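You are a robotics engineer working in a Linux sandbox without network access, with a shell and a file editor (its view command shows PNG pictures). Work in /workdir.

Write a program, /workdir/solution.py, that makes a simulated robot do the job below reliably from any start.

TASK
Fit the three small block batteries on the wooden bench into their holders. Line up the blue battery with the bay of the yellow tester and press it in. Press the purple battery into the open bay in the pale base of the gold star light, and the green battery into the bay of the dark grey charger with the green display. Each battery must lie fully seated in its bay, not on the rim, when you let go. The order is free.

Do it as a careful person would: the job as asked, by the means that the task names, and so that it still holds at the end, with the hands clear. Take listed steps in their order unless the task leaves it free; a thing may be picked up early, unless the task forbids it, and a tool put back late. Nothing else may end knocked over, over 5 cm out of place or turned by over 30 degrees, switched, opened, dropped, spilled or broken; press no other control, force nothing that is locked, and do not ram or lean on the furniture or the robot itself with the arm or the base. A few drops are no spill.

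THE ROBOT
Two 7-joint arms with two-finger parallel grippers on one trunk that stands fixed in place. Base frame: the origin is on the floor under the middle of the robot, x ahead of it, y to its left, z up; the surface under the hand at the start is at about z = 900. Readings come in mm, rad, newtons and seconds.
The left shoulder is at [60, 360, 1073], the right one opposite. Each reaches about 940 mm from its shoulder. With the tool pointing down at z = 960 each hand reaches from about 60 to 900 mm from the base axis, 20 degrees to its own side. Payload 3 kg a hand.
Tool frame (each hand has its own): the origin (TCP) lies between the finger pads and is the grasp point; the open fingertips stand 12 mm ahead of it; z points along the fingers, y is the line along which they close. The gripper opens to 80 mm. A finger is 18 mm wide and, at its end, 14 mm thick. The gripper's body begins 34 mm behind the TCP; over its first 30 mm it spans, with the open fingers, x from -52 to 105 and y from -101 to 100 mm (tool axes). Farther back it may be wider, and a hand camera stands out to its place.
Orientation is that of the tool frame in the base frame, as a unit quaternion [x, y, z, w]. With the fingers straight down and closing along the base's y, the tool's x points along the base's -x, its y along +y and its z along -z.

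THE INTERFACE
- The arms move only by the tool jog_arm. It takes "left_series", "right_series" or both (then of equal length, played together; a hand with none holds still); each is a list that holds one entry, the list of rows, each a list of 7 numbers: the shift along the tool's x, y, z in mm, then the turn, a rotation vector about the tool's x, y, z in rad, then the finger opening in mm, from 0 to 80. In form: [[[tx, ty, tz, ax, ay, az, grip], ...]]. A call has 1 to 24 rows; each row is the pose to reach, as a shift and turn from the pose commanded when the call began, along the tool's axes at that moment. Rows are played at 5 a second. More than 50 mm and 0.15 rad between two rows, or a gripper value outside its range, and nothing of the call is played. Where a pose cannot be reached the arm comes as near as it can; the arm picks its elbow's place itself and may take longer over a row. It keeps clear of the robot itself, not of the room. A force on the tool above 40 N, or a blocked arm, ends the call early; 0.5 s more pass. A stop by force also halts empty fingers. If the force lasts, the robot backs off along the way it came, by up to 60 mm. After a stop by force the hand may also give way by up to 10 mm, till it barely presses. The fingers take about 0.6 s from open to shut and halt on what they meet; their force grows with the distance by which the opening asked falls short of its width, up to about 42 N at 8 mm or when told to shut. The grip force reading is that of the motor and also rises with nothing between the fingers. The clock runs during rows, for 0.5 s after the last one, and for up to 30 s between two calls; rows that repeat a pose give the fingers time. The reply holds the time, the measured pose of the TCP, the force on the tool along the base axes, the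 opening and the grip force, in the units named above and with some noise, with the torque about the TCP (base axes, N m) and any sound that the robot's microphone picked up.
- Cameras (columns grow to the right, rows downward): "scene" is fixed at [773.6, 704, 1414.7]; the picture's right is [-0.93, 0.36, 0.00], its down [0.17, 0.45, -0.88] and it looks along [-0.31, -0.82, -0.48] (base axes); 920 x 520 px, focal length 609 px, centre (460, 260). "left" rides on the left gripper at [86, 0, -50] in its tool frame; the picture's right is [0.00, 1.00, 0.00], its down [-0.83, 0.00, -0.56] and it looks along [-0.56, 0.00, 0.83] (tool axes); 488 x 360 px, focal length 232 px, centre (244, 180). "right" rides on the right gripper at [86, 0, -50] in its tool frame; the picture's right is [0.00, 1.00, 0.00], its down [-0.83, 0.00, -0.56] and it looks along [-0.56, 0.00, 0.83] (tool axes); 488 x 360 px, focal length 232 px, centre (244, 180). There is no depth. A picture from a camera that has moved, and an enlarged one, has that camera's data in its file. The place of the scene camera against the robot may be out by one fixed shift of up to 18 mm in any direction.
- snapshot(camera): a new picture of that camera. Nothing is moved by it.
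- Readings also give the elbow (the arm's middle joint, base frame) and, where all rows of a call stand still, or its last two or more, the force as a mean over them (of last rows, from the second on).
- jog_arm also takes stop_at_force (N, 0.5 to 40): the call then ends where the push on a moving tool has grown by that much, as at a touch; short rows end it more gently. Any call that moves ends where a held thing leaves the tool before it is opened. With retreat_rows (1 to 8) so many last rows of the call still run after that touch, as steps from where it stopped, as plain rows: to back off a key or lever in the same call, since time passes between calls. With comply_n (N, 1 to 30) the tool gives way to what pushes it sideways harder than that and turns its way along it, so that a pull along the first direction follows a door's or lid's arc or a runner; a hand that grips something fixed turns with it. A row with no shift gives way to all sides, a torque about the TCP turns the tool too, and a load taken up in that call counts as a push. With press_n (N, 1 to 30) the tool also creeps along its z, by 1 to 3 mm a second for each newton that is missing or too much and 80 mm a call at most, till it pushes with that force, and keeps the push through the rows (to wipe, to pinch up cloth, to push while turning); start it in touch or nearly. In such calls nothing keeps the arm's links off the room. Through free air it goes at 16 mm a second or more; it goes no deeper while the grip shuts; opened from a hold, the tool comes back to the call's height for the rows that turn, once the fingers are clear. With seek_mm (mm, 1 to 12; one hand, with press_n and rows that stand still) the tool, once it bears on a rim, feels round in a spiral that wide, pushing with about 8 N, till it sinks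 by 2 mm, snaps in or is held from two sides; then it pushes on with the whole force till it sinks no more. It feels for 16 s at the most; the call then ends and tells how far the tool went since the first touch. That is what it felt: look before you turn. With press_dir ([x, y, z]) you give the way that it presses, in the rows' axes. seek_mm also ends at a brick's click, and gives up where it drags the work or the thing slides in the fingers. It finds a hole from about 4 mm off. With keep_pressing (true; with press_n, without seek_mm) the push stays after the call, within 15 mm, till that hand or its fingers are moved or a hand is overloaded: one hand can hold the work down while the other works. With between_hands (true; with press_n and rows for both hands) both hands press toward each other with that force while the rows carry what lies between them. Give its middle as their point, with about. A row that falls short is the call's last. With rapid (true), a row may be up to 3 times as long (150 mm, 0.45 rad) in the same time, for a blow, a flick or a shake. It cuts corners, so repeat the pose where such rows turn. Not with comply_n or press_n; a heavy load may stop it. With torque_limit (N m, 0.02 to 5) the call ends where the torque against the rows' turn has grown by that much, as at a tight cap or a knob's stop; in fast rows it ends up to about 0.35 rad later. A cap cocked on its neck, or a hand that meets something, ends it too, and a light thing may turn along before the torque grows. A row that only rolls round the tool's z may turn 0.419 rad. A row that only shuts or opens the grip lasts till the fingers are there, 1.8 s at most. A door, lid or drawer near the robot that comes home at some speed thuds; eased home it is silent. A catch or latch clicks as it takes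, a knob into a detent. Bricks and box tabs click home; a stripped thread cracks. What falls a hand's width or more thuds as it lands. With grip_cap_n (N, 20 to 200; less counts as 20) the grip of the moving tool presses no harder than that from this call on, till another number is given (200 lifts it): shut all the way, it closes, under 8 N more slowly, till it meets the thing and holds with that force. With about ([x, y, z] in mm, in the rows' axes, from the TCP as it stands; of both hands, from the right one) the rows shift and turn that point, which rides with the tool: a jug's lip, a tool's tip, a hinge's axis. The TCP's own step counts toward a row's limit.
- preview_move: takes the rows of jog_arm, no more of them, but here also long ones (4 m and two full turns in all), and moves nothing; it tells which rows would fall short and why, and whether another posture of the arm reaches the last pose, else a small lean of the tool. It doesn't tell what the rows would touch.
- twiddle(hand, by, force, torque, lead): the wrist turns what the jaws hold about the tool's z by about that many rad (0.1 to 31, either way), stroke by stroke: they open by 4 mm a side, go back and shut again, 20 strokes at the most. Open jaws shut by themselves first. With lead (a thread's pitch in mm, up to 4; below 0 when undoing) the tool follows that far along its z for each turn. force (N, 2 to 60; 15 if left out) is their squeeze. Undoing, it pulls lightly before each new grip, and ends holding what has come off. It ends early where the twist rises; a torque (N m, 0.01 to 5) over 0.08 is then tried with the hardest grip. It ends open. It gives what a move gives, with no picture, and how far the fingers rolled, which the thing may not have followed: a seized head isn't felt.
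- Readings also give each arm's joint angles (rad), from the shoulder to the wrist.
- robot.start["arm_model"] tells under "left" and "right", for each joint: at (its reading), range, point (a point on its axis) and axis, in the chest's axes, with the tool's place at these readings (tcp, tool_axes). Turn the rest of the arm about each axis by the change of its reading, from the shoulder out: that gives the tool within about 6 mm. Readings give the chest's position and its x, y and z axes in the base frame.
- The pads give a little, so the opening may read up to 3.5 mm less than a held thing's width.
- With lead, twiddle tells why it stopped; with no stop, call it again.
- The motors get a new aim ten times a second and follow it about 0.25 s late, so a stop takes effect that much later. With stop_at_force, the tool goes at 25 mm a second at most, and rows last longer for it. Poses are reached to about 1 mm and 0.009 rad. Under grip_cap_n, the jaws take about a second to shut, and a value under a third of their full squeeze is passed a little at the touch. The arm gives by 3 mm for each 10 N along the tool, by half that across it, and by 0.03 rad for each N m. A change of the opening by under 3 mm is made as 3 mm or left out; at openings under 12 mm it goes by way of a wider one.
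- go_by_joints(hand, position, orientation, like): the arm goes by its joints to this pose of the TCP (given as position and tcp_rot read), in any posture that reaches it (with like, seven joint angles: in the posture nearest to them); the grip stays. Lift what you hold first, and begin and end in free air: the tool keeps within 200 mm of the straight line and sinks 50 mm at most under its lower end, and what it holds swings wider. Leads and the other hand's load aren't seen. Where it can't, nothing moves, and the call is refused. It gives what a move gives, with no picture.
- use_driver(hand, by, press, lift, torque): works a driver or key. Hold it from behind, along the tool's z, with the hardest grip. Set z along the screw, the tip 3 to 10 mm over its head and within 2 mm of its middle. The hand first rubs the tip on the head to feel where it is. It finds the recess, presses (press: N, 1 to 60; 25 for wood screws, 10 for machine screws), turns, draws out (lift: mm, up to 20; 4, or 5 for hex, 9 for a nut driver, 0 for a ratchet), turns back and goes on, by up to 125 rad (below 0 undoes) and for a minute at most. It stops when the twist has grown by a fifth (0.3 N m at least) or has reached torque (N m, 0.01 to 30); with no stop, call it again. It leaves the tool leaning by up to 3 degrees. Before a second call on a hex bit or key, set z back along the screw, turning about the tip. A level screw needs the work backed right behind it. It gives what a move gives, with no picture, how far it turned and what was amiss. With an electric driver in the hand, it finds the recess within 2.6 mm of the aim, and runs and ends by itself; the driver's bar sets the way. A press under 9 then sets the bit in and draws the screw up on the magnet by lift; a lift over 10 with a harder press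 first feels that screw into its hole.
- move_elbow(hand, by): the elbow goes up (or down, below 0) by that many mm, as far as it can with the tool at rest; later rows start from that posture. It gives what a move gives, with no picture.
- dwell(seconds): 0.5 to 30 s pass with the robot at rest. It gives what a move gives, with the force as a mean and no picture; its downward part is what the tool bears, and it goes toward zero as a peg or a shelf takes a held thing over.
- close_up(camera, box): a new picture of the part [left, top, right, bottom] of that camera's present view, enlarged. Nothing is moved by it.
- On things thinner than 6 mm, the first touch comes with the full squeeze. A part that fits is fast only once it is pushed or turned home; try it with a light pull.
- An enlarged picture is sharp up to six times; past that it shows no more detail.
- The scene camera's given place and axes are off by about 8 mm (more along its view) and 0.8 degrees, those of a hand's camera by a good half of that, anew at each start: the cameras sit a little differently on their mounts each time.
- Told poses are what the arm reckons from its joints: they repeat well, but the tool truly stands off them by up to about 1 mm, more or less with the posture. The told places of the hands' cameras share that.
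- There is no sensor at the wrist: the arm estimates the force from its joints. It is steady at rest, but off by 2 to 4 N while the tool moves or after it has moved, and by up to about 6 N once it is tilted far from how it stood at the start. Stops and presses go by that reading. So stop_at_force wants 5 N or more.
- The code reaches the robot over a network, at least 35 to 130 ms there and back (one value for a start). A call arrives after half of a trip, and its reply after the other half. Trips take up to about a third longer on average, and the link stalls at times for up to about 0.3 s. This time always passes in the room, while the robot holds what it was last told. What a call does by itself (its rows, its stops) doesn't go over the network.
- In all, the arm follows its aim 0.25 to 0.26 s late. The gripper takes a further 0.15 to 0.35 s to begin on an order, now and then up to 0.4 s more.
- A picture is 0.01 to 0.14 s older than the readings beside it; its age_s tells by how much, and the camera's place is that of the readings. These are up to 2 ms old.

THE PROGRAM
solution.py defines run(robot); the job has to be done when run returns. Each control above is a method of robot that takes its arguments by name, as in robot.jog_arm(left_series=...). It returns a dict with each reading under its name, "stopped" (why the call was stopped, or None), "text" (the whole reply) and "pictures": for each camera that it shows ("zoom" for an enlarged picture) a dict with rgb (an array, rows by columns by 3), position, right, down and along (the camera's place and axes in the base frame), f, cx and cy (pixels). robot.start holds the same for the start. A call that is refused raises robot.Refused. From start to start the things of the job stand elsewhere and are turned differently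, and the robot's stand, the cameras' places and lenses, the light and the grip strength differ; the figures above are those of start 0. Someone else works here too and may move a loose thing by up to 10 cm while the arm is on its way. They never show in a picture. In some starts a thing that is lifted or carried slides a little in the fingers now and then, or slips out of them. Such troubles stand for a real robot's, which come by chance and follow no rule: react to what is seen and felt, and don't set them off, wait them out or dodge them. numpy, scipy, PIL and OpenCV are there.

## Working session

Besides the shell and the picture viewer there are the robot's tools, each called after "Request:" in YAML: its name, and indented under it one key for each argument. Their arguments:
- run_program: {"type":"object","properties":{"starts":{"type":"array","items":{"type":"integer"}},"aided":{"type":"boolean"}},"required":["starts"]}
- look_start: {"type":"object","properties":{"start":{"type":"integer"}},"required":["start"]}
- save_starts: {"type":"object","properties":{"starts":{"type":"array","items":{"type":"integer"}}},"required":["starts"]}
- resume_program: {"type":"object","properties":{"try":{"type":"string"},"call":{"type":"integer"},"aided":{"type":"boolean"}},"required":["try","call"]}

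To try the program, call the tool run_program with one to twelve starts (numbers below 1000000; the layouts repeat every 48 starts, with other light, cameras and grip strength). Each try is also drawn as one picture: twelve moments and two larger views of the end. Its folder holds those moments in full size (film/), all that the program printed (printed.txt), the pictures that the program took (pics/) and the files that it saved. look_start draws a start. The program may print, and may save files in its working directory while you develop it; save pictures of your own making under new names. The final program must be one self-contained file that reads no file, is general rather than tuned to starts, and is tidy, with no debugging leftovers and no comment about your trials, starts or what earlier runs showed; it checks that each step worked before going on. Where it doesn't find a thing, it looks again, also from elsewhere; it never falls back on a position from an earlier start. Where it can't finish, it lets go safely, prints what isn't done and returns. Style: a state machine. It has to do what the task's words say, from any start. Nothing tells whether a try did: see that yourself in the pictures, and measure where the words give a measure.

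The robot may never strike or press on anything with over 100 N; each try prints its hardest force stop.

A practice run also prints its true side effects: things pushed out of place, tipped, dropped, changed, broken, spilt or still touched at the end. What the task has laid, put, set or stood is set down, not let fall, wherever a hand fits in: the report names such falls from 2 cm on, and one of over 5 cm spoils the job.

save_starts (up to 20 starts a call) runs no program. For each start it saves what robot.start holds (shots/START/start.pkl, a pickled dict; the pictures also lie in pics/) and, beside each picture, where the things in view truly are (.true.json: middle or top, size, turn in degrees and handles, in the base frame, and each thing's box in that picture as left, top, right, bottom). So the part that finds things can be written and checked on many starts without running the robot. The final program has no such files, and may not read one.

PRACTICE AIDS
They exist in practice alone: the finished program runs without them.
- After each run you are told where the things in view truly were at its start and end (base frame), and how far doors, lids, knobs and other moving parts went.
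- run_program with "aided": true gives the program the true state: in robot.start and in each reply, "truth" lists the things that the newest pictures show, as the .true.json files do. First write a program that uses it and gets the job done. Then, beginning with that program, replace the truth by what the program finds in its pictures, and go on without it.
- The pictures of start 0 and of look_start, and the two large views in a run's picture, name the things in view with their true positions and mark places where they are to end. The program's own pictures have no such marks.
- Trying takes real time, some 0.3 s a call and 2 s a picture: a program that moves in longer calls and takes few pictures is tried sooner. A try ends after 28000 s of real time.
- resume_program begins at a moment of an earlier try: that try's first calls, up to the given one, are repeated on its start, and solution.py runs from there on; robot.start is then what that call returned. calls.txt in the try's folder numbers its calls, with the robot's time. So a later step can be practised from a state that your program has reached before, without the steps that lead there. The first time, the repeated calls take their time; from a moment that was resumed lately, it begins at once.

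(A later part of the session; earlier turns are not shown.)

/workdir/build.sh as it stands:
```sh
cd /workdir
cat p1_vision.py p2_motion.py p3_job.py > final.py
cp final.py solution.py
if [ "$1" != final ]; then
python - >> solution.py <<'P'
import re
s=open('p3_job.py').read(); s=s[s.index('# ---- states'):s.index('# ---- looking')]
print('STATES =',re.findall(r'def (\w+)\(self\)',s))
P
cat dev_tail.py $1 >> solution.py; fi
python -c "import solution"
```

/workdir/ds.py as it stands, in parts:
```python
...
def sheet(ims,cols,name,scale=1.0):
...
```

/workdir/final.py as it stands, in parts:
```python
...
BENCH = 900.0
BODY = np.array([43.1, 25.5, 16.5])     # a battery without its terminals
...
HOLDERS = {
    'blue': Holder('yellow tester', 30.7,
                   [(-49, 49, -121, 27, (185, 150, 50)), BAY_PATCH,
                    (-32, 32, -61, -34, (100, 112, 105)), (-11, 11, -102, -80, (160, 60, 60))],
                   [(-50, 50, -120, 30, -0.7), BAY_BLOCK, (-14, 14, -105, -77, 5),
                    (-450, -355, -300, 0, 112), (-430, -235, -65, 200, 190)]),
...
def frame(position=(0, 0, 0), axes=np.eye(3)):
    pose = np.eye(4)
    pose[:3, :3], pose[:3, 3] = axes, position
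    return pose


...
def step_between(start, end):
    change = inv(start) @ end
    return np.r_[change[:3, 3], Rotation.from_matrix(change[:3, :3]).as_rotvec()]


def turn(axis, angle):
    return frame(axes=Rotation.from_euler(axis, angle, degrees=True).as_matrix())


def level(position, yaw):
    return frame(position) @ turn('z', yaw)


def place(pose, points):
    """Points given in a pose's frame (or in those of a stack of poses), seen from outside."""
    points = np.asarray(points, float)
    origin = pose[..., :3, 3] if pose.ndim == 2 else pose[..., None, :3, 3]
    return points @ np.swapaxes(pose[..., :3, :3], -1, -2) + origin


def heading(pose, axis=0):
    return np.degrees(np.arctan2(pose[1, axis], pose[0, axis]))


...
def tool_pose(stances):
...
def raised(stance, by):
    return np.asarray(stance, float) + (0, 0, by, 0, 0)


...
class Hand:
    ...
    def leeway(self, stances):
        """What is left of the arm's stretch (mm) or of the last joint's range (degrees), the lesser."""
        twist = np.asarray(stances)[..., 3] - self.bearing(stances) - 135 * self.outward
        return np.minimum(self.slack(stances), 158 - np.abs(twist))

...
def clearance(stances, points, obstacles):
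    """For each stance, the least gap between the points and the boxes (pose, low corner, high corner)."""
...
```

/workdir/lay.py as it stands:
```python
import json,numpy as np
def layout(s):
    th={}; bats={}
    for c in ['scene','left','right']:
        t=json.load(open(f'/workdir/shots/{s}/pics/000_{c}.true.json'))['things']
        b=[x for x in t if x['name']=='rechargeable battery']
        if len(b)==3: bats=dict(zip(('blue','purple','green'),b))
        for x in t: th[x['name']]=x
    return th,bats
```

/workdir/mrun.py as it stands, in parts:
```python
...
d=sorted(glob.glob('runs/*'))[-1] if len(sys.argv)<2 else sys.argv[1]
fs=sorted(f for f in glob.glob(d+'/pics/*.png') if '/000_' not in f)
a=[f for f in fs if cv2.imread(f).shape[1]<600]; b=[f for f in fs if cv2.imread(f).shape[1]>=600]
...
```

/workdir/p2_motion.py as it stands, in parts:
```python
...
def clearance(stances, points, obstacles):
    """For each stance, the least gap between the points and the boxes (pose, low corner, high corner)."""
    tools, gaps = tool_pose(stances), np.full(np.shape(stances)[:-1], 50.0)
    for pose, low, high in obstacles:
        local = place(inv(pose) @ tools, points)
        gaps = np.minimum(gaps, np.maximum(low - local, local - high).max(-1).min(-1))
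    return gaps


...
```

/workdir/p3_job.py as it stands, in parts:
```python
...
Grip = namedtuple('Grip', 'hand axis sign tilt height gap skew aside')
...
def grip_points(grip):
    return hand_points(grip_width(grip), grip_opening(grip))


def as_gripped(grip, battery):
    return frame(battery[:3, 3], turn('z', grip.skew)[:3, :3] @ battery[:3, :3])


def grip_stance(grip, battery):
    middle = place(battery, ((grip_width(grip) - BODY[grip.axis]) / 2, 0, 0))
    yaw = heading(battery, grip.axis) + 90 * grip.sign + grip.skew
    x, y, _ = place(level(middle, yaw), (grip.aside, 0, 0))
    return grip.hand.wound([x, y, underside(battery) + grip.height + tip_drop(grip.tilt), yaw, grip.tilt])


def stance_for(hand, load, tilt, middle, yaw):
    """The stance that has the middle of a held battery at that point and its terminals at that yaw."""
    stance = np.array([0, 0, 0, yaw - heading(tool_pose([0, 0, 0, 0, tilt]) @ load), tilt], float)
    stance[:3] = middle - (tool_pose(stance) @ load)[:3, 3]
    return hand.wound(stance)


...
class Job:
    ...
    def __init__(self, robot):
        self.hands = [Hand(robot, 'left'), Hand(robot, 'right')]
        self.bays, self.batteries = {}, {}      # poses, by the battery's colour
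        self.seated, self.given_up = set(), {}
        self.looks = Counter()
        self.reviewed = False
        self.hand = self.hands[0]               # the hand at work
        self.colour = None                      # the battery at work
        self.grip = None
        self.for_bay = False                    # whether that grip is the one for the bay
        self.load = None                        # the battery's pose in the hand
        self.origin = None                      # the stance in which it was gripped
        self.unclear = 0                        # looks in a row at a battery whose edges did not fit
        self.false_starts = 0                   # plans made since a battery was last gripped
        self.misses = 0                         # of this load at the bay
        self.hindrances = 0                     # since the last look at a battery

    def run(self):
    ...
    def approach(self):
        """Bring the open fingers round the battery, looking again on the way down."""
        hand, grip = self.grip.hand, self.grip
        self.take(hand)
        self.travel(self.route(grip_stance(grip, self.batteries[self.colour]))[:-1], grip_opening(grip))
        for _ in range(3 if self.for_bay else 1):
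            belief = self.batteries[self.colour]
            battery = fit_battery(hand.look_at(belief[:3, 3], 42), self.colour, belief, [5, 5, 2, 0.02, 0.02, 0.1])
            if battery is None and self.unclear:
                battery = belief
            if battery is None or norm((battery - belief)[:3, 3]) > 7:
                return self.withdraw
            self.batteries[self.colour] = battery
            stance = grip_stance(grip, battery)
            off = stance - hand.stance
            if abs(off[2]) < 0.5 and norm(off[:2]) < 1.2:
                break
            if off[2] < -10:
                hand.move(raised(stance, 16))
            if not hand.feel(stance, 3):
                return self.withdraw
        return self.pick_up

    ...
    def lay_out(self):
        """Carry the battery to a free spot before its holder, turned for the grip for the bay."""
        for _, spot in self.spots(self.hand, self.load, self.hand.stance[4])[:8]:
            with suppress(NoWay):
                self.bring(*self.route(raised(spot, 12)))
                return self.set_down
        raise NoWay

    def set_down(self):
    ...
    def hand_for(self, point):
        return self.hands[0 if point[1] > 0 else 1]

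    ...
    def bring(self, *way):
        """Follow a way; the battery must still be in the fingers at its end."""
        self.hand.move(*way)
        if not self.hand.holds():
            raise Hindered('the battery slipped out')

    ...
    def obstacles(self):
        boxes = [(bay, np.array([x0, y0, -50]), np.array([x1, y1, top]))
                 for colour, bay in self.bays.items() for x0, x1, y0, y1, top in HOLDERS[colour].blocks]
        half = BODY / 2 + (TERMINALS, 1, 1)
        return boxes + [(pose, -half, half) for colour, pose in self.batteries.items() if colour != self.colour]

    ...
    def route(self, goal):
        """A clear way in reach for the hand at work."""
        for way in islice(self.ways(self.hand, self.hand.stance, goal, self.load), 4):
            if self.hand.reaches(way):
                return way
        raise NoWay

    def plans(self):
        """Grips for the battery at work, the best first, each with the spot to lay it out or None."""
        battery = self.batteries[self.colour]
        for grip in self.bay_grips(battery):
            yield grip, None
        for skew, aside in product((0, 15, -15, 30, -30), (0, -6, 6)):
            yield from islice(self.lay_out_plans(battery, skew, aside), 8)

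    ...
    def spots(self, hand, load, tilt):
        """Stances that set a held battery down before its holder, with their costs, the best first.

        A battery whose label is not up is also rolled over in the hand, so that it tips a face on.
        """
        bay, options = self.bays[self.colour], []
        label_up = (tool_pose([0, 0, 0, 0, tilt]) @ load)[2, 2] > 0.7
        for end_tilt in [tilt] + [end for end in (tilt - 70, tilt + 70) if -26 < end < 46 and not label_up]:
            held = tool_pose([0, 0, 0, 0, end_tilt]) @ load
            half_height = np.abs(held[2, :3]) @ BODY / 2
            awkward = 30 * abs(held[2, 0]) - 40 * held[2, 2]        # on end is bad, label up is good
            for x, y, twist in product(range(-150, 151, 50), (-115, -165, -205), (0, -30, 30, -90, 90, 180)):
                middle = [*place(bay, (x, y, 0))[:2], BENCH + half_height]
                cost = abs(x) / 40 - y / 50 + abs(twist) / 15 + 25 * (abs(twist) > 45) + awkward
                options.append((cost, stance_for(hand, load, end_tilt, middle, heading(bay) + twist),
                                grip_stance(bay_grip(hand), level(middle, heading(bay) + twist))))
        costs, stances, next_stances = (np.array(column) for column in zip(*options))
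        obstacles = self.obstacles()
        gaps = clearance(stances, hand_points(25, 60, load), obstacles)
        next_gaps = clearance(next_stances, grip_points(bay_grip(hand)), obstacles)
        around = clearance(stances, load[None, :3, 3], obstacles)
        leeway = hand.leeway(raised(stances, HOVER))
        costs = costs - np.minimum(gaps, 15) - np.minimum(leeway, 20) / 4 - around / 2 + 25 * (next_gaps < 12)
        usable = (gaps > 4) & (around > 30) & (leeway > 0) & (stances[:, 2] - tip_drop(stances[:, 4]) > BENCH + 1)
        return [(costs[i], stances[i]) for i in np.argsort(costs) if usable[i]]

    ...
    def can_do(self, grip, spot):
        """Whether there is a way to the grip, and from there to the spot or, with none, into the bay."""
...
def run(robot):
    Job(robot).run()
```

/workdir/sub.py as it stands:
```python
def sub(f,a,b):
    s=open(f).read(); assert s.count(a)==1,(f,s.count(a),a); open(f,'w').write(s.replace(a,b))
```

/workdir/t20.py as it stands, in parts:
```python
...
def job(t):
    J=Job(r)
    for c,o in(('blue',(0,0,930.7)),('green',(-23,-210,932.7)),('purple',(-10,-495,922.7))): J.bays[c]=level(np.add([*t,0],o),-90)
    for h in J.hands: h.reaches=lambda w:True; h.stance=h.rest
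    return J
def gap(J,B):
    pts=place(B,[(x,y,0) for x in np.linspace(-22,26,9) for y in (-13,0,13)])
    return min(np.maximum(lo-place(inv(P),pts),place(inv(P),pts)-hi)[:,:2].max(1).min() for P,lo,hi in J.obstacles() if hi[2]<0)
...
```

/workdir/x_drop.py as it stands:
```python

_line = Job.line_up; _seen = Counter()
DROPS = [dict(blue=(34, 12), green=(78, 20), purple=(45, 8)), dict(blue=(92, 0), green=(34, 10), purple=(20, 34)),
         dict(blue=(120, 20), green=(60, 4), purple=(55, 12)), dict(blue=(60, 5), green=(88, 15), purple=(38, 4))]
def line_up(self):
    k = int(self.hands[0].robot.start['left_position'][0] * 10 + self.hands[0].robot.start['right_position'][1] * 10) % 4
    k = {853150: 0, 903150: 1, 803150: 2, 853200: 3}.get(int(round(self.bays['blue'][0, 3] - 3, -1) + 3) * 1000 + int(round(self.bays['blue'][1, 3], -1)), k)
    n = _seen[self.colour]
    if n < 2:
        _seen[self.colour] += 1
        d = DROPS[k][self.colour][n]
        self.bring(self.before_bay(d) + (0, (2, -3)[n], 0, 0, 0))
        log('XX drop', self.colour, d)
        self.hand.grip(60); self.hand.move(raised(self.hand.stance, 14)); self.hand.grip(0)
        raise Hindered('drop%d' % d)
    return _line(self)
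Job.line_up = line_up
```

View /workdir/runs/026_start300/film.png

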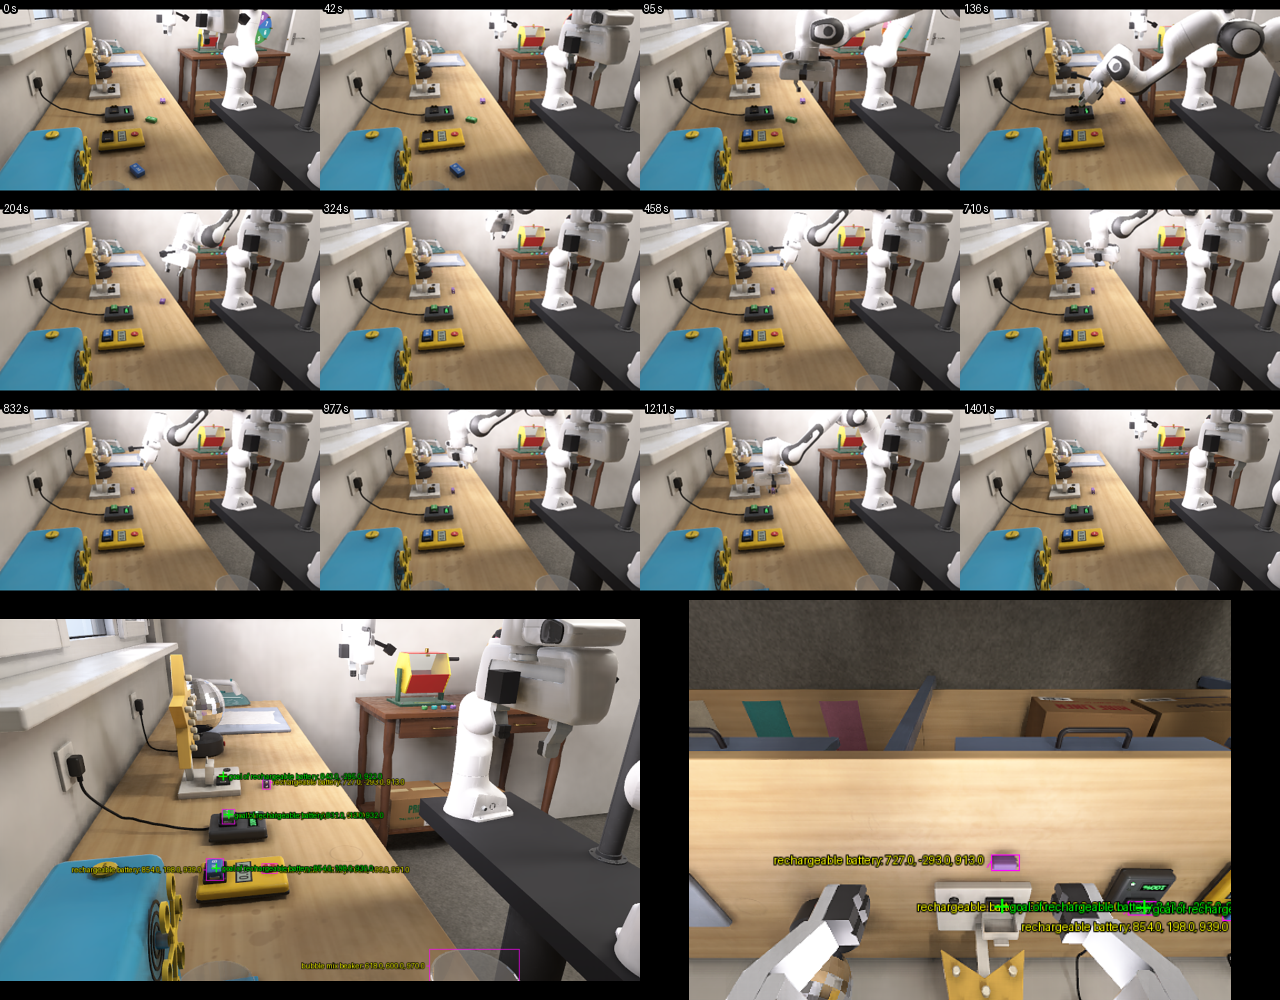

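```bash
cd /workdir; ls runs/026_start300; ls runs/026_start300/pics | wc -l; head -c 1500 runs/026_start300/calls.txt; cat rp.py ds.py
```

```text
calls.txt
film
film.png
pics
printed.txt
solution.py
248
1 2.8 s jog_arm
2 2.9 s preview_move
3 7.3 s jog_arm
4 11.5 s jog_arm
5 11.6 s snapshot
6 12.3 s close_up
7 12.9 s close_up
8 18.2 s jog_arm
9 22.5 s jog_arm
10 22.6 s preview_move
11 27.0 s jog_arm
12 31.4 s jog_arm
13 31.4 s snapshot
14 32.9 s close_up
15 37.4 s jog_arm
16 41.8 s jog_arm
17 41.9 s preview_move
18 46.5 s jog_arm
19 50.9 s jog_arm
20 51.0 s snapshot
21 52.6 s close_up
22 52.8 s preview_move
23 52.9 s preview_move
24 56.2 s jog_arm
25 56.3 s close_up
26 57.5 s jog_arm
27 59.7 s jog_arm
28 59.7 s close_up
29 60.9 s jog_arm
30 61.0 s close_up
31 62.8 s jog_arm
32 62.9 s preview_move
33 66.3 s jog_arm
34 66.3 s close_up
35 68.2 s jog_arm
36 68.3 s close_up
37 69.8 s jog_arm
38 73.4 s jog_arm
39 76.7 s jog_arm
40 77.7 s jog_arm
41 77.8 s close_up
42 79.8 s jog_arm
43 81.0 s jog_arm
44 82.1 s jog_arm
45 82.2 s close_up
46 82.3 s preview_move
47 83.7 s jog_arm
48 86.3 s jog_arm
49 86.3 s snapshot
50 87.9 s close_up
51 90.5 s preview_move
52 90.6 s preview_move
53 94.8 s jog_arm
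54 98.3 s jog_arm
55 98.4 s close_up
56 99.6 s jog_arm
57 101.8 s jog_arm
58 103.3 s jog_arm
59 103.5 s preview_move
60 107.7 s jog_arm
61 110.5 s jog_arm
62 112.0 s jog_arm
63 113.2 s jog_arm
64 113.3 s preview_move
65 114.8 s jog_arm
66 119.8 s jog_arm
67 119.9 s snapshot
68 121.4 s close_up
69 121.5 s preview_move
70 121.6 s preview_move
71 124.8 s jog_arm
72 124.9 s close_up
73 126.1 s jog_arm
74 128.2 s jog_arm
75 128.3 s close_up
76 129.5 s jog_arm
77 129.6 s close_up
78 131.2 s jog_arm# helpers: load pictures of a run
import json,glob,numpy as np,cv2,os
from PIL import Image
from final import *
np.set_printoptions(precision=1,suppress=True,linewidth=190)
def pic(d,n):
    f=glob.glob(f'{d}/pics/{n:03d}_*.png')[0]; j=json.load(open(f[:-4]+'.json')); j['rgb']=np.array(Image.open(f).convert('RGB')); return j
def draw(view,pose,edges,im=None,col=(255,0,0)):
    im=np.clip(view.rgb,0,255).astype(np.uint8).copy() if im is None else im
    for e in view.project(place(pose,edges[:,:2])): cv2.line(im,tuple((e[0]*16).astype(int)),tuple((e[1]*16).astype(int)),col,1,cv2.LINE_AA,4)
    return im
import pickle,glob,numpy as np,cv2
def sets(pat='runs/012_start*'):
    for d in sorted(glob.glob('/workdir/'+pat)):
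        yield d.split('start')[-1],pickle.load(open(d+'/data.pkl','rb'))
def sheet(ims,cols,name,scale=1.0):
    ims=[cv2.resize(i,None,fx=scale,fy=scale,interpolation=cv2.INTER_AREA) for i in ims]
    h=max(i.shape[0] for i in ims); w=max(i.shape[1] for i in ims); rows=(len(ims)+cols-1)//cols
    M=np.zeros((rows*h,cols*w,3),np.uint8)
    for k,i in enumerate(ims):
        if i.ndim==2: i=np.dstack([i]*3)
        M[(k//cols)*h:(k//cols)*h+i.shape[0],(k%cols)*w:(k%cols)*w+i.shape[1]]=i
    cv2.imwrite('/workdir/v/'+name,M[:,:,::-1])
```

```bash
cd /workdir; ls runs/026_start300/pics | grep png | tr '\n' ' '; python - <<'P'
from rp import *; from ds import sheet
d='runs/026_start300'
fs=sorted(glob.glob(d+'/pics/*.png'))
ims=[]
for f in fs[28:76]:
    im=np.array(Image.open(f).convert('RGB')); im=cv2.resize(im,(244,180),interpolation=cv2.INTER_AREA)
    cv2.putText(im,os.path.basename(f)[:5],(3,14),0,0.5,(255,255,0),1); ims.append(im)
sheet(ims,6,'a.png')
P
```

```text
000_left.png 000_right.png 000_scene.png 006_left.png 007_zoom.png 008_zoom.png 017_right.png 018_zoom.png 027_left.png 028_zoom.png 033_zoom.png 036_zoom.png 038_zoom.png 043_zoom.png 046_zoom.png 052_zoom.png 057_zoom.png 062_left.png 063_zoom.png 069_zoom.png 084_left.png 085_zoom.png 090_zoom.png 094_zoom.png 096_zoom.png 100_zoom.png 103_zoom.png 109_zoom.png 113_zoom.png 121_right.png 122_zoom.png 128_zoom.png 140_right.png 141_zoom.png 146_zoom.png 149_zoom.png 154_zoom.png 169_right.png 170_zoom.png 174_zoom.png 177_zoom.png 180_zoom.png 184_zoom.png 190_right.png 194_right.png 195_zoom.png 201_zoom.png 218_right.png 219_zoom.png 225_zoom.png 239_right.png 240_zoom.png 246_zoom.png 260_right.png 261_zoom.png 267_zoom.png 281_right.png 282_zoom.png 287_zoom.png 301_right.png 302_zoom.png 308_zoom.png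 322_right.png 323_zoom.png 328_zoom.png 342_right.png 343_zoom.png 349_zoom.png 362_right.png 363_zoom.png 369_zoom.png 383_right.png 384_zoom.png 389_zoom.png 403_right.png 404_zoom.png 409_zoom.png 423_right.png 424_zoom.png 429_zoom.png 443_right.png 444_zoom.png 448_zoom.png 461_right.png 462_zoom.png 467_zoom.png 481_right.png 482_zoom.png 487_zoom.png 500_right.png 501_zoom.png 507_zoom.png 520_right.png 521_zoom.png 527_zoom.png 540_right.png 541_zoom.png 546_zoom.png 560_right.png 561_zoom.png 566_zoom.png 580_right.png 581_zoom.png 586_zoom.png 599_right.png 600_zoom.png 606_zoom.png 619_right.png 620_zoom.png 625_zoom.png 639_right.png 640_zoom.png 644_zoom.png 656_right.png 657_zoom.png 661_zoom.png 674_right.png 675_zoom.png 680_zoom.png 693_right.png 694_zoom.png 700_zoom.png 714_right.png 720_left.png 
```

View /workdir/v/a.png

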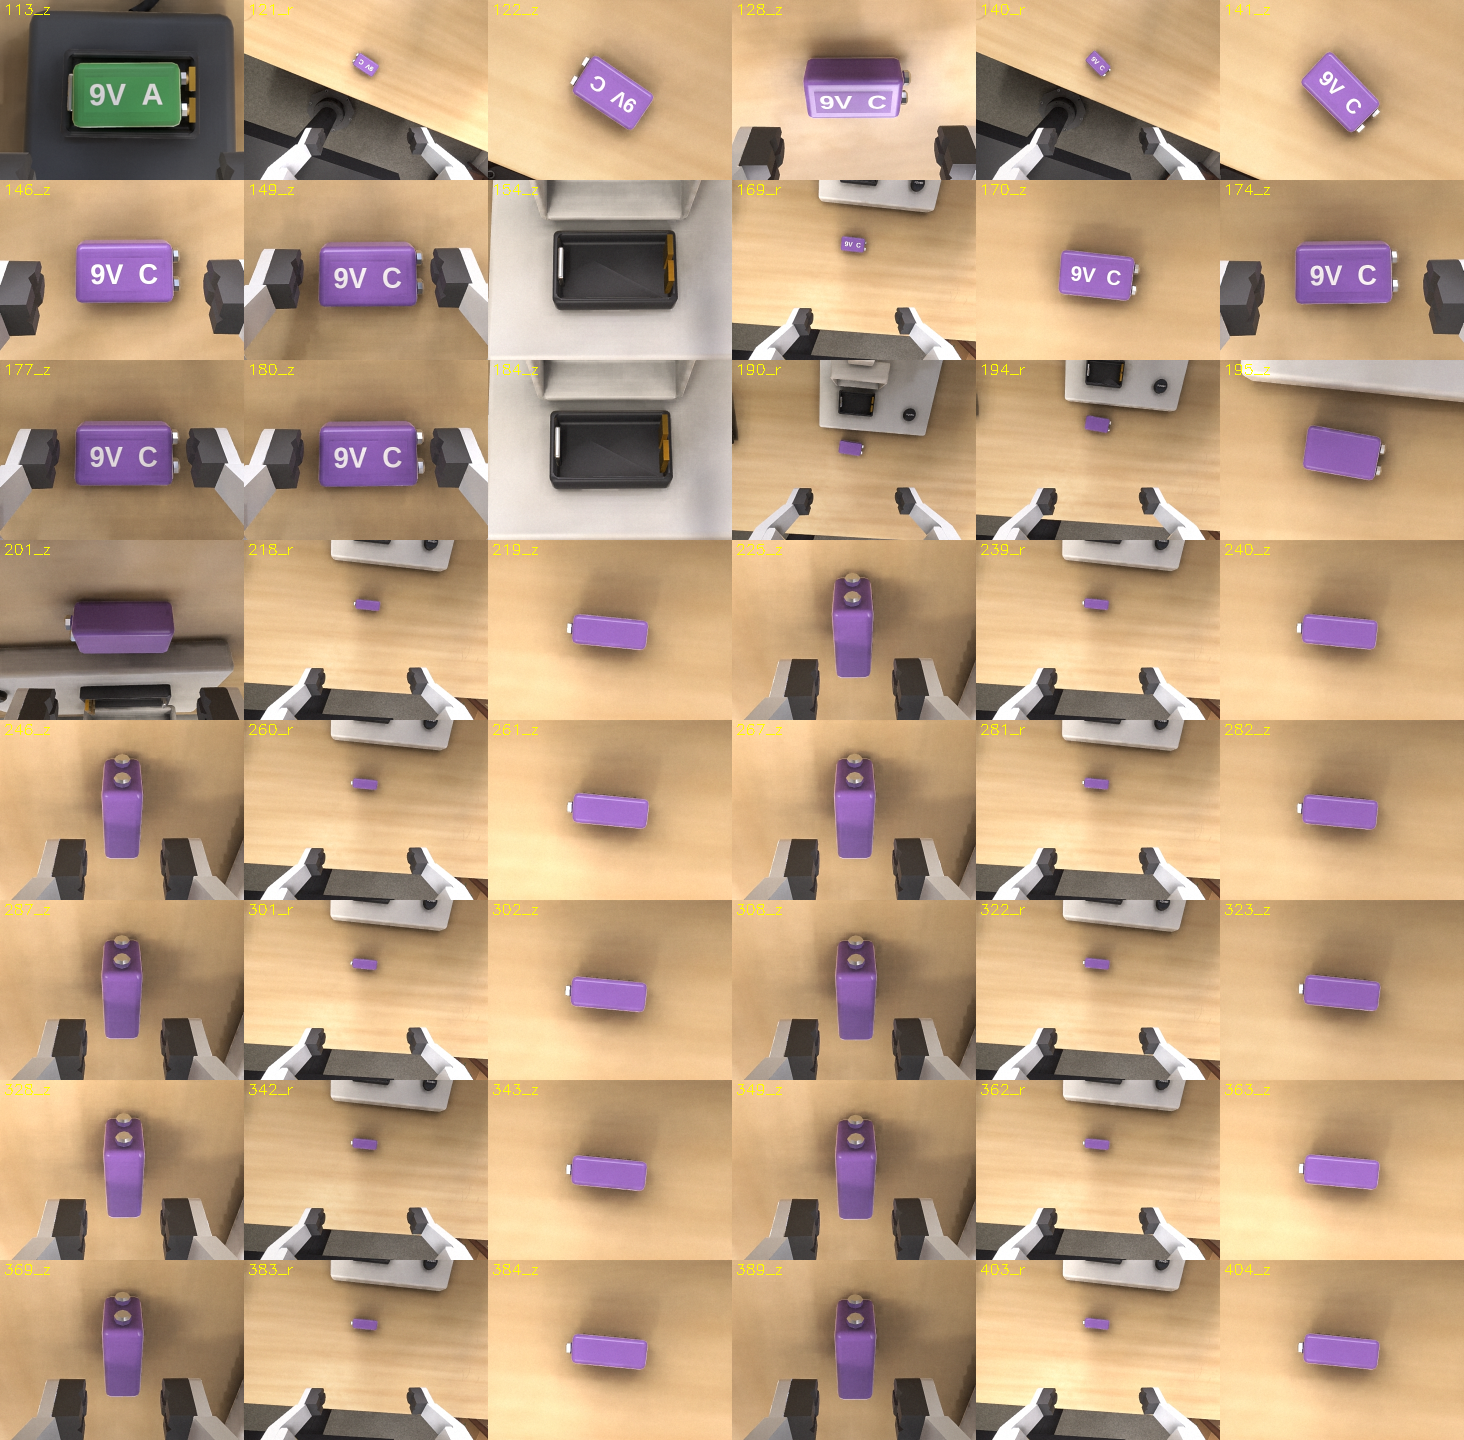

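```bash
cd /workdir; cat t22.py; cat t20.py | head -60; cat x_roll.py
```

```text
# planner coverage after the other worker's move (10 cm any way)
from t20 import *
from multiprocessing import Pool
def one(a):
    s,c,ang,dist=a
    th,b=layout(s); t=th['battery tester bay']['top'][:2]; J=job(t)
    J.batteries={k:level([*b[k]['centre'][:2],908.25],b[k]['yaw']) for k in b}; J.colour=c
    B=J.batteries[c]; B[:2,3]+=dist*np.array([np.cos(ang),np.sin(ang)])
    if gap(J,B)<8 or min(norm((B-J.batteries[k])[:2,3]) for k in b if k!=c)<55: return None
    if B[0,3]<t[0]-330: return None
    J.hand=J.hand_for(B[:3,3])
    for g,spot in J.plans():
        if J.can_do(g,spot): return True,getattr(g,'skew',0)
    return False,t,B[:2,3].round(),(B[:2,3]-t).round(),round(heading(B)),round(gap(J,B))
if __name__=='__main__':
    rng=np.random.default_rng(0); A=[]
    for s in range(48):
        th,b=layout(s)
        for c in b:
            for k in range(12):
                ang=rng.uniform(0,6.283); A.append((s,c,ang,rng.uniform(80,100)))
    P=np.array([layout(s)[1][c]['centre'][:2] for s,c,_,_ in A])+[(d*np.cos(a),d*np.sin(a)) for _,_,a,d in A]
    far=[a for a,p in zip(A,P) if p[0]>760]; print(len(A),len(far))
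    R=[r for r in Pool(4).map(one,far) if r]
    for r in R:
        if not r[0]: print(*r[1:])
    print(sum(not r[0] for r in R),len(R),'skewed',sum(r[0] and r[1]!=0 for r in R))
# Monte Carlo coverage of the planner near the holders
import pickle,time,sys
from final import *
from lay import layout
np.set_printoptions(precision=0,suppress=True,linewidth=190)
class R: pass
r=R(); r.start=pickle.load(open('shots/0/start.pkl','rb'))
def job(t):
    J=Job(r)
    for c,o in(('blue',(0,0,930.7)),('green',(-23,-210,932.7)),('purple',(-10,-495,922.7))): J.bays[c]=level(np.add([*t,0],o),-90)
    for h in J.hands: h.reaches=lambda w:True; h.stance=h.rest
    return J
def gap(J,B):
    pts=place(B,[(x,y,0) for x in np.linspace(-22,26,9) for y in (-13,0,13)])
    return min(np.maximum(lo-place(inv(P),pts),place(inv(P),pts)-hi)[:,:2].max(1).min() for P,lo,hi in J.obstacles() if hi[2]<0)
if __name__=='__main__':
    g=[]
    for s in range(48):
        th,b=layout(s); t=th['battery tester bay']['top'][:2]; J=job(t)
        g+=[(gap(J,level([*b[c]['centre'][:2],908],b[c]['yaw'])),*np.subtract(b[c]['centre'][:2],t),*b[c]['centre'][:2]) for c in b]
    g=np.array(g); print('gaps',np.sort(g[:,0])[:25]); print(g.min(0),g.max(0))
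    rng=np.random.default_rng(int(sys.argv[1])); n=0; bad=0
    while n<int(sys.argv[2]):
        t=rng.choice([803,853,903]),rng.choice([150,200,250]); J=job(t)
        p=np.array([rng.uniform(-170,30),rng.uniform(-720,200)]); B=level([*(p+t),908.25],rng.uniform(-180,180))
        if not 12<gap(J,B)<70 or B[0,3]>890: continue
        n+=1; c=rng.choice(list(HOLDERS)); J.colour=c; J.batteries={c:B}; J.hand=J.hand_for(B[:3,3]); res=None
        for k,(g,spot) in enumerate(islice(chain([(g,None) for g in J.bay_grips(B)],J.lay_out_plans(B)),12)):
            if J.can_do(g,spot): res=g; break
        if res is None: bad+=1; print('NONE',t,p,round(heading(B)),'gap %.0f'%gap(J,B))
    print(bad,n)

def roll(J, colour, axis):
    J.colour = colour
    while J.locate().__name__ != 'plan': pass
    battery = J.batteries[colour]
    if axis == 0: axis = 0 if abs(battery[2, 0]) < 0.5 else 1
    for hand, sign in product(sorted(J.hands, key=lambda h: -h.outward * battery[1, 3]), (1, -1)):
        grip = Grip(hand, axis, sign, 45, 6, 7, 0)
        st = grip_stance(grip, battery); end = raised(st, 25); end[4] = -25
        if hand.leeway([st, end]).min() > 10 and clearance(np.array([st, end]), grip_points(grip), J.obstacles()).min() > 5 and J.can_do(grip, end):
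            J.grip, J.for_bay = grip, False
            if J.approach().__name__ != 'pick_up': J.withdraw(); return
            if J.pick_up().__name__ != 'lay_out': J.withdraw(); return
            hand.move(raised(st, 25), end); J.set_down(); J.withdraw(); return
    log('XX no roll', colour)

def run(robot):
    J = Job(robot); J.survey()
    for colour, axes in (('blue', [0]), ('green', [0, 0]), ('purple', [1])):
        for axis in axes:
            try: roll(J, colour, axis)
            except Hindered as e: log('XX', e); J.load = None; J.hand.grip(70); J.withdraw()
    J.finish()
    log('XX ================ fresh')
    K = Job(robot); K.hands = J.hands; K.hand = K.hands[0]
    K.run()
```

```bash
cd /workdir; cat > t25.py <<'P'
from t20 import *
J=job((853,200)); J.colour='purple'
for name,lie in (('label to robot',turn('x',-90)),('label to star',turn('x',90))):
    B=level([727,-291,912.75],90)@lie
    print(name,B[:3,2]); J.batteries={'purple':B}; J.hand=J.hands[1]
    for g,spot in islice(J.plans(),8):
        load=inv(tool_pose(grip_stance(g,B)))@as_gripped(g,B); E=tool_pose(spot)@load
        print(g.hand.side,g[1:],grip_stance(g,B),spot,'end',E[:3,3],E[2,:3].round(1)*10,J.can_do(g,spot))
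    for sign,tilt,h in product((1,-1),(-25,45),(6,12.5)):
        g=Grip(J.hands[1],0,sign,tilt,h,7,0,0); s=grip_stance(g,B)
        print(sign,tilt,h,s,'gap',clearance(s,grip_points(g),J.obstacles()),'leeway',g.hand.leeway(s))
P
python t25.py
```

```text
label to robot [-1.  0.  0.]
right (0, 1, -25, 10.5, 7, 0, 0) [ 727. -289.  925. -180.  -25.] [ 716. -297.  916.    0.   45.] end [ 728. -295.  912.] [-0. -3.  9.] True
right (0, -1, 45, 10.5, 7, 0, 0) [ 727. -289.  925.   -0.   45.] [ 716. -297.  916. -180.  -25.] end [ 728. -295.  912.] [ 0. -3.  9.] True
right (0, 1, -25, 12.5, 7, 0, 0) [ 727. -291.  927. -180.  -25.] [ 714. -295.  917.    0.   45.] end [ 728. -295.  912.] [-0. -3.  9.] True
right (0, -1, 45, 12.5, 7, 0, 0) [ 727. -291.  927.    0.   45.] [ 714. -295.  917. -180.  -25.] end [ 728. -295.  912.] [-0. -3.  9.] True
right (2, -1, 0, 3, 7, 0, 0) [ 727. -291.  915. -270.    0.] [ 728. -295.  915.  -90.    0.] end [ 728. -295.  913.] [  0. -10.   0.] True
right (2, -1, -5, 3, 7, 0, 0) [ 727. -291.  916. -270.   -5.] [ 728. -295.  916.  -90.   -5.] end [ 728. -295.  913.] [  0. -10.   0.] True
right (0, 1, 0, 3, 7, 0, 0) [ 727. -289.  915. -180.    0.] [ 728. -297.  915.    0.    0.] end [ 728. -295.  913.] [  0. -10.   0.] True
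right (0, -1, 0, 3, 7, 0, 0) [ 727. -289.  915.   -0.    0.] [ 728. -297.  915. -180.    0.] end [ 728. -295.  913.] [  0. -10.   0.] True
1 -25 6 [ 727. -289.  921. -180.  -25.] gap 50.0 leeway 106.94001558253296
1 -25 12.5 [ 727. -291.  927. -180.  -25.] gap 50.0 leeway 107.10998078933261
1 45 6 [ 727. -289.  921. -180.   45.] gap -1.1248916810278615 leeway -43.995196992083834
1 45 12.5 [ 727. -291.  927. -180.   45.] gap 4.0057395206630115 leeway -44.349280125668884
-1 -25 6 [ 727. -289.  921.   -0.  -25.] gap -6.629174568170646 leeway 29.059984417467092
-1 -25 12.5 [ 727. -291.  927.    0.  -25.] gap -0.12917456817064732 leeway 28.89001921066739
-1 45 6 [ 727. -289.  921.   -0.   45.] gap 50.0 leeway 29.059984417467092
-1 45 12.5 [ 727. -291.  927.    0.   45.] gap 50.0 leeway 28.89001921066739
label to star [ 1. -0.  0.]
right (2, 1, 0, 3, 7, 0, 0) [ 727. -291.  915. -270.    0.] [ 728. -295.  915.  -90.    0.] end [ 728. -295.  913.] [ 0. 10.  0.] True
right (2, 1, -5, 3, 7, 0, 0) [ 727. -291.  916. -270.   -5.] [ 728. -295.  916.  -90.   -5.] end [ 728. -295.  913.] [ 0. 10.  0.] True
right (0, 1, 0, 3, 7, 0, 0) [ 727. -289.  915. -180.    0.] [ 728. -297.  915.    0.    0.] end [ 728. -295.  913.] [ 0. 10.  0.] True
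right (0, -1, 0, 3, 7, 0, 0) [ 727. -289.  915.   -0.    0.] [ 728. -297.  915. -180.    0.] end [ 728. -295.  913.] [ 0. 10.  0.] True
right (2, -1, 0, 3, 7, 0, 0) [ 727. -291.  915.  -90.    0.] [ 728. -295.  915. -270.    0.] end [ 728. -295.  913.] [ 0. 10.  0.] True
right (0, -1, -5, 3, 7, 0, 0) [ 727. -289.  916.   -0.   -5.] [ 728. -297.  916. -180.   -5.] end [ 728. -295.  913.] [-0. 10.  0.] True
right (0, 1, -5, 3, 7, 0, 0) [ 727. -289.  916. -180.   -5.] [ 728. -297.  916.    0.   -5.] end [ 728. -295.  913.] [-0. 10.  0.] True
right (2, 1, -25, 3, 7, 0, 0) [ 727. -291.  918. -270.  -25.] [ 678. -295.  918.  -90.  -25.] end [ 678. -295.  913.] [ 0. 10.  0.] True
1 -25 6 [ 727. -289.  921. -180.  -25.] gap 50.0 leeway 106.94001558253296
1 -25 12.5 [ 727. -291.  927. -180.  -25.] gap 50.0 leeway 107.10998078933261
1 45 6 [ 727. -289.  921. -180.   45.] gap -1.1248916810278615 leeway -43.995196992083834
1 45 12.5 [ 727. -291.  927. -180.   45.] gap 4.0057395206630115 leeway -44.349280125668884
-1 -25 6 [ 727. -289.  921.   -0.  -25.] gap -6.629174568170646 leeway 29.059984417467092
-1 -25 12.5 [ 727. -291.  927.    0.  -25.] gap -0.12917456817064732 leeway 28.89001921066739
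-1 45 6 [ 727. -289.  921.   -0.   45.] gap 50.0 leeway 29.059984417467092
-1 45 12.5 [ 727. -291.  927.    0.   45.] gap 50.0 leeway 28.89001921066739
```

```bash
cd /workdir; cat > t26.py <<'P'
# offline: does repeated laying out converge to the bay grip, from any lie and any (wrong) belief?
from t20 import *
from multiprocessing import Pool
SYM=[frame()]+[turn(a,180) for a in 'xyz']
def settle(P):
    k=np.abs(P[2,:3]).argmax(); u=P[:3,k]*np.sign(P[2,k]); ax=np.cross(u,[0,0,1]); a=np.arccos(np.clip(u[2],-1,1))
    Rm=Rotation.from_rotvec(ax/max(norm(ax),1e-9)*a).as_matrix()@P[:3,:3]
    return frame([*P[:2,3],900+BODY[k]/2],Rm)
def one(a):
    seed=a; rng=np.random.default_rng(seed)
    t=rng.choice([803,853,903]),rng.choice([150,200,250]); J=job(t); c=rng.choice(list(HOLDERS)); J.colour=c
    while True:
        lie=[turn('x',90),turn('x',-90),turn('x',180),turn('y',90),turn('y',-90),frame()][rng.choice(6,p=[.25,.25,.25,.075,.075,.1])]
        p=place(J.bays[c],(rng.uniform(-150,150),rng.uniform(-260,-60),0))
        T=settle(level(p,rng.uniform(-180,180))@lie)
        if gap(J,level(T[:3,3],0))>15: break
    B=T@SYM[rng.integers(4)]; hist=[]
    for n in range(12):
        ways=[T@s for s in SYM]
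        B=T if T[2,2]>0.7 else min([w for w in ways if w[2,2]<=0.7],key=lambda w:norm(step_between(B,w)[3:]))
        J.batteries={c:B}; J.hand=J.hand_for(B[:3,3])
        for h in J.hands: h.stance=h.rest
        J.load=None
        hist.append((B[:2,3].round().tolist(),np.round(B[:3,2],1).tolist(),round(heading(B))))
        pl=next((pl for pl in J.plans() if J.can_do(*pl)),None)
        if pl is None: return seed,t,c,'noplan',hist
        g,spot=pl
        if spot is None: return seed,t,c,n,hist
        J.hand=g.hand; st=grip_stance(g,B); g.hand.stance=st; J.load=inv(tool_pose(st))@as_gripped(g,B)
        for _,s in J.spots(g.hand,J.load,st[4])[:8]:
            try: J.route(raised(s,12)); break
            except NoWay: pass
        else: return seed,t,c,'noway',hist
        N=settle(tool_pose(s)@J.load); T=N@inv(B)@T; B=N
        if hasattr(J,'laid'): J.laid.append((c,N[:3,3]))
    return seed,t,c,'loop',hist
if __name__=='__main__':
    R=Pool(4).map(one,range(int(sys.argv[1])),chunksize=2)
    print(Counter(r[3] for r in R))
    for r in [r for r in R if not isinstance(r[3],int) or r[3]>5][:8]: print(r[:4],r[4][-4:])
P
nproc; time python t26.py 80
```

```text
2
Still running in the background as job /tmp/bash_jobs.1000/2c27ab655a77 (pid 6215).
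```

```bash
cd /workdir; python - <<'P'
from sub import sub
sub('p3_job.py', """        A battery whose label is not up is also rolled over in the hand, so that it tips a face on.
        \"\"\"
""", """        A battery whose label is not up is also rolled over in the hand, so that it tips a face on;
        a label that ends on the side is turned to the robot, from where the next roll brings it up.
        \"\"\"
""")
sub('p3_job.py', """            for x, y, twist in product(range(-150, 151, 50), (-115, -165, -205), (0, -30, 30, -90, 90, 180)):
                middle = [*place(bay, (x, y, 0))[:2], BENCH + half_height]
                cost = abs(x) / 40 - y / 50 + abs(twist) / 15 + 25 * (abs(twist) > 45) + awkward
                options.append((cost, stance_for(hand, load, end_tilt, middle, heading(bay) + twist),
""", """            yaw = heading(bay) + (heading(held) - heading(held, 2) - 90) * (abs(held[2, 2]) < 0.7)
            for x, y, twist in product(range(-150, 151, 50), (-115, -165, -205), (0, -30, 30, -90, 90, 180)):
                middle = [*place(bay, (x, y, 0))[:2], BENCH + half_height]
                cost = abs(x) / 40 - y / 50 + abs(twist) / 15 + 25 * (abs(twist) > 45) + awkward
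                options.append((cost, stance_for(hand, load, end_tilt, middle, yaw + twist),
""")
P
sleep 200; cat /tmp/bash_jobs.1000/2c27ab655a77/stdout /tmp/bash_jobs.1000/2c27ab655a77/stderr; top -bn1 | head -12
```

```text
2
top - 04:55:15 up 11:17,  0 users,  load average: 4.02, 3.81, 2.44
Tasks: 86 total, 5 running, 81 sleep, 0 d-sleep, 0 stopped, 0 zombie
%Cpu(s): 90.2 us,  9.8 sy,  0.0 ni,  0.0 id,  0.0 wa,  0.0 hi,  0.0 si,  0.0 st 
MiB Mem :   3984.7 total,   3482.9 free,    443.5 used,    287.5 buff/cache     
MiB Swap:      0.0 total,      0.0 free,      0.0 used.   3541.3 avail Mem 

  PID USER      PR  NI    VIRT    RES    SHR S  %CPU  %MEM     TIME+ COMMAND
 6222 agent     20   0  474484  71404  15172 R  48.8   1.7   6:43.92 python3.13
 6223 agent     20   0  473240  70112  15140 R  48.8   1.7   6:42.56 python3.13
 6225 agent     20   0  470032  66940  15172 R  48.8   1.6   6:43.93 python3.13
 6224 agent     20   0  474212  71052  15092 R  43.9   1.7   6:44.89 python3.13
    1 root      10 -10   65248  13256   9888 S   0.0   0.3   1:59.10 process_a+
```

```bash
cd /workdir; kill -- -$(cat /tmp/bash_jobs.1000/2c27ab655a77/pid); sh build.sh final; export OMP_NUM_THREADS=1 OPENBLAS_NUM_THREADS=1; cat > t27.py <<'P'
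import cProfile,pstats,t26
cProfile.run('print(t26.one(1))','/tmp/prof'); pstats.Stats('/tmp/prof').sort_stats('cumtime').print_stats(18)
P
time python t27.py | cut -c1-200
```

```text
(1, (np.int64(853), np.int64(200)), np.str_('purple'), 2, [([645.0, -430.0], [-0.5, -0.9, 0.0], 152), ([728.0, -295.0], [-0.0, -0.0, 1.0], 90), ([728.0, -295.0], [-0.0, -0.0, 1.0], -90)])
Sun Dec 27 04:55:47 2026    /tmp/prof

         4922077 function calls (4922061 primitive calls) in 13.029 seconds

   Ordered by: cumulative time
   List reduced from 190 to 18 due to restriction <18>

   ncalls  tottime  percall  cumtime  percall filename:lineno(function)
        1    0.000    0.000   13.029   13.029 {built-in method builtins.exec}
        1    0.000    0.000   13.029   13.029 <string>:1(<module>)
        1    0.001    0.001   13.029   13.029 /workdir/t26.py:9(one)
      9/3    0.000    0.000   12.710    4.237 {built-in method builtins.next}
        6    0.000    0.000   12.710    2.118 /workdir/t26.py:25(<genexpr>)
        6    0.000    0.000   12.649    2.108 /workdir/final.py:1102(plans)
        4    0.026    0.006   12.647    3.162 /workdir/final.py:1149(lay_out_plans)
       66    0.124    0.002   11.967    0.181 /workdir/final.py:1121(spots)
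      293    2.422    0.008    8.923    0.030 /workdir/final.py:625(clearance)
     8463    4.842    0.001    4.842    0.001 {method 'reduce' of 'numpy.ufunc' objects}
     3898    0.012    0.000    4.775    0.001 {method 'max' of 'numpy.ndarray' objects}
    13482    0.083    0.000    2.277    0.000 /workdir/final.py:700(stance_for)
    27887    0.477    0.000    2.197    0.000 /workdir/final.py:425(tool_pose)
    49364    1.555    0.000    1.666    0.000 /workdir/final.py:83(place)
    15956    0.077    0.000    0.856    0.000 /workdir/final.py:693(grip_stance)


real	0m13.480s
user	0m12.502s
sys	0m0.958s
```

```bash
cd /workdir; python - <<'P'
from sub import sub
sub('p2_motion.py', """    for pose, low, high in obstacles:
        local = place(inv(pose) @ tools, points)
        gaps = np.minimum(gaps, np.maximum(low - local, local - high).max(-1).min(-1))
""", """    columns = np.c_[points, np.ones(len(points))].T
    for pose, low, high in obstacles:
        offsets = (inv(pose @ frame((low + high) / 2)) @ tools)[..., :3, :] @ columns
        gaps = np.minimum(gaps, (np.abs(offsets) - (high - low)[:, None] / 2).max(-2).min(-1))
""")
P
sh build.sh final; export OMP_NUM_THREADS=1 OPENBLAS_NUM_THREADS=1; time python t27.py | cut -c1-160 | head -18; sed -i 's/Pool(4)/Pool(2)/' t26.py t22.py; time python t26.py 100
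```

```text
(1, (np.int64(853), np.int64(200)), np.str_('purple'), 2, [([645.0, -430.0], [-0.5, -0.9, 0.0], 152), ([728.0, -295.0], [-0.0, -0.0, 1.0], 90), ([728.0, -295.0]
Sun Dec 27 04:56:03 2026    /tmp/prof

         4922370 function calls (4922354 primitive calls) in 6.076 seconds

   Ordered by: cumulative time
   List reduced from 191 to 18 due to restriction <18>

   ncalls  tottime  percall  cumtime  percall filename:lineno(function)
        1    0.000    0.000    6.076    6.076 {built-in method builtins.exec}
        1    0.000    0.000    6.076    6.076 <string>:1(<module>)
        1    0.001    0.001    6.076    6.076 /workdir/t26.py:9(one)
      9/3    0.000    0.000    5.909    1.970 {built-in method builtins.next}
        6    0.000    0.000    5.909    0.985 /workdir/t26.py:25(<genexpr>)
        6    0.000    0.000    5.874    0.979 /workdir/final.py:1103(plans)
        4    0.025    0.006    5.871    1.468 /workdir/final.py:1150(lay_out_plans)
       66    0.104    0.002    5.563    0.084 /workdir/final.py:1122(spots)
    13482    0.084    0.000    2.304    0.000 /workdir/final.py:701(stance_for)
Counter({2: 42, 3: 33, 1: 14, 4: 8, 0: 3})
real	0m6.698s
user	0m5.929s
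sys	0m0.771s

real	6m35.231s
user	10m57.086s
sys	1m55.551s
```

```bash
cd /workdir; python - <<'P'
from sub import sub
sub('p3_job.py', """            if battery is None and self.unclear:
                battery = belief
""", """            if battery is None and (self.unclear or self.false_starts > 2):     # go by the look from above
                battery = belief
""")
sub('p3_job.py', """        self.looks = Counter()
""", """        self.looks = Counter()
        self.used_spots = []                    # where batteries have been laid out
""")
sub('p3_job.py', """                self.bring(*self.route(raised(spot, 12)))
                return self.set_down
""", """                self.bring(*self.route(raised(spot, 12)))
                self.used_spots.append((tool_pose(spot) @ self.load)[:2, 3])
                return self.set_down
""")
sub('p3_job.py', """                cost = abs(x) / 40 - y / 50 + abs(twist) / 15 + 25 * (abs(twist) > 45) + awkward
""", """                used = sum(norm(spot - middle[:2]) < 20 for spot in self.used_spots)        # try another
                cost = abs(x) / 40 - y / 50 + abs(twist) / 15 + 25 * (abs(twist) > 45) + awkward + 3 * used
""")
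P
sh build.sh x_drop.py
```

```text
(no output)
```

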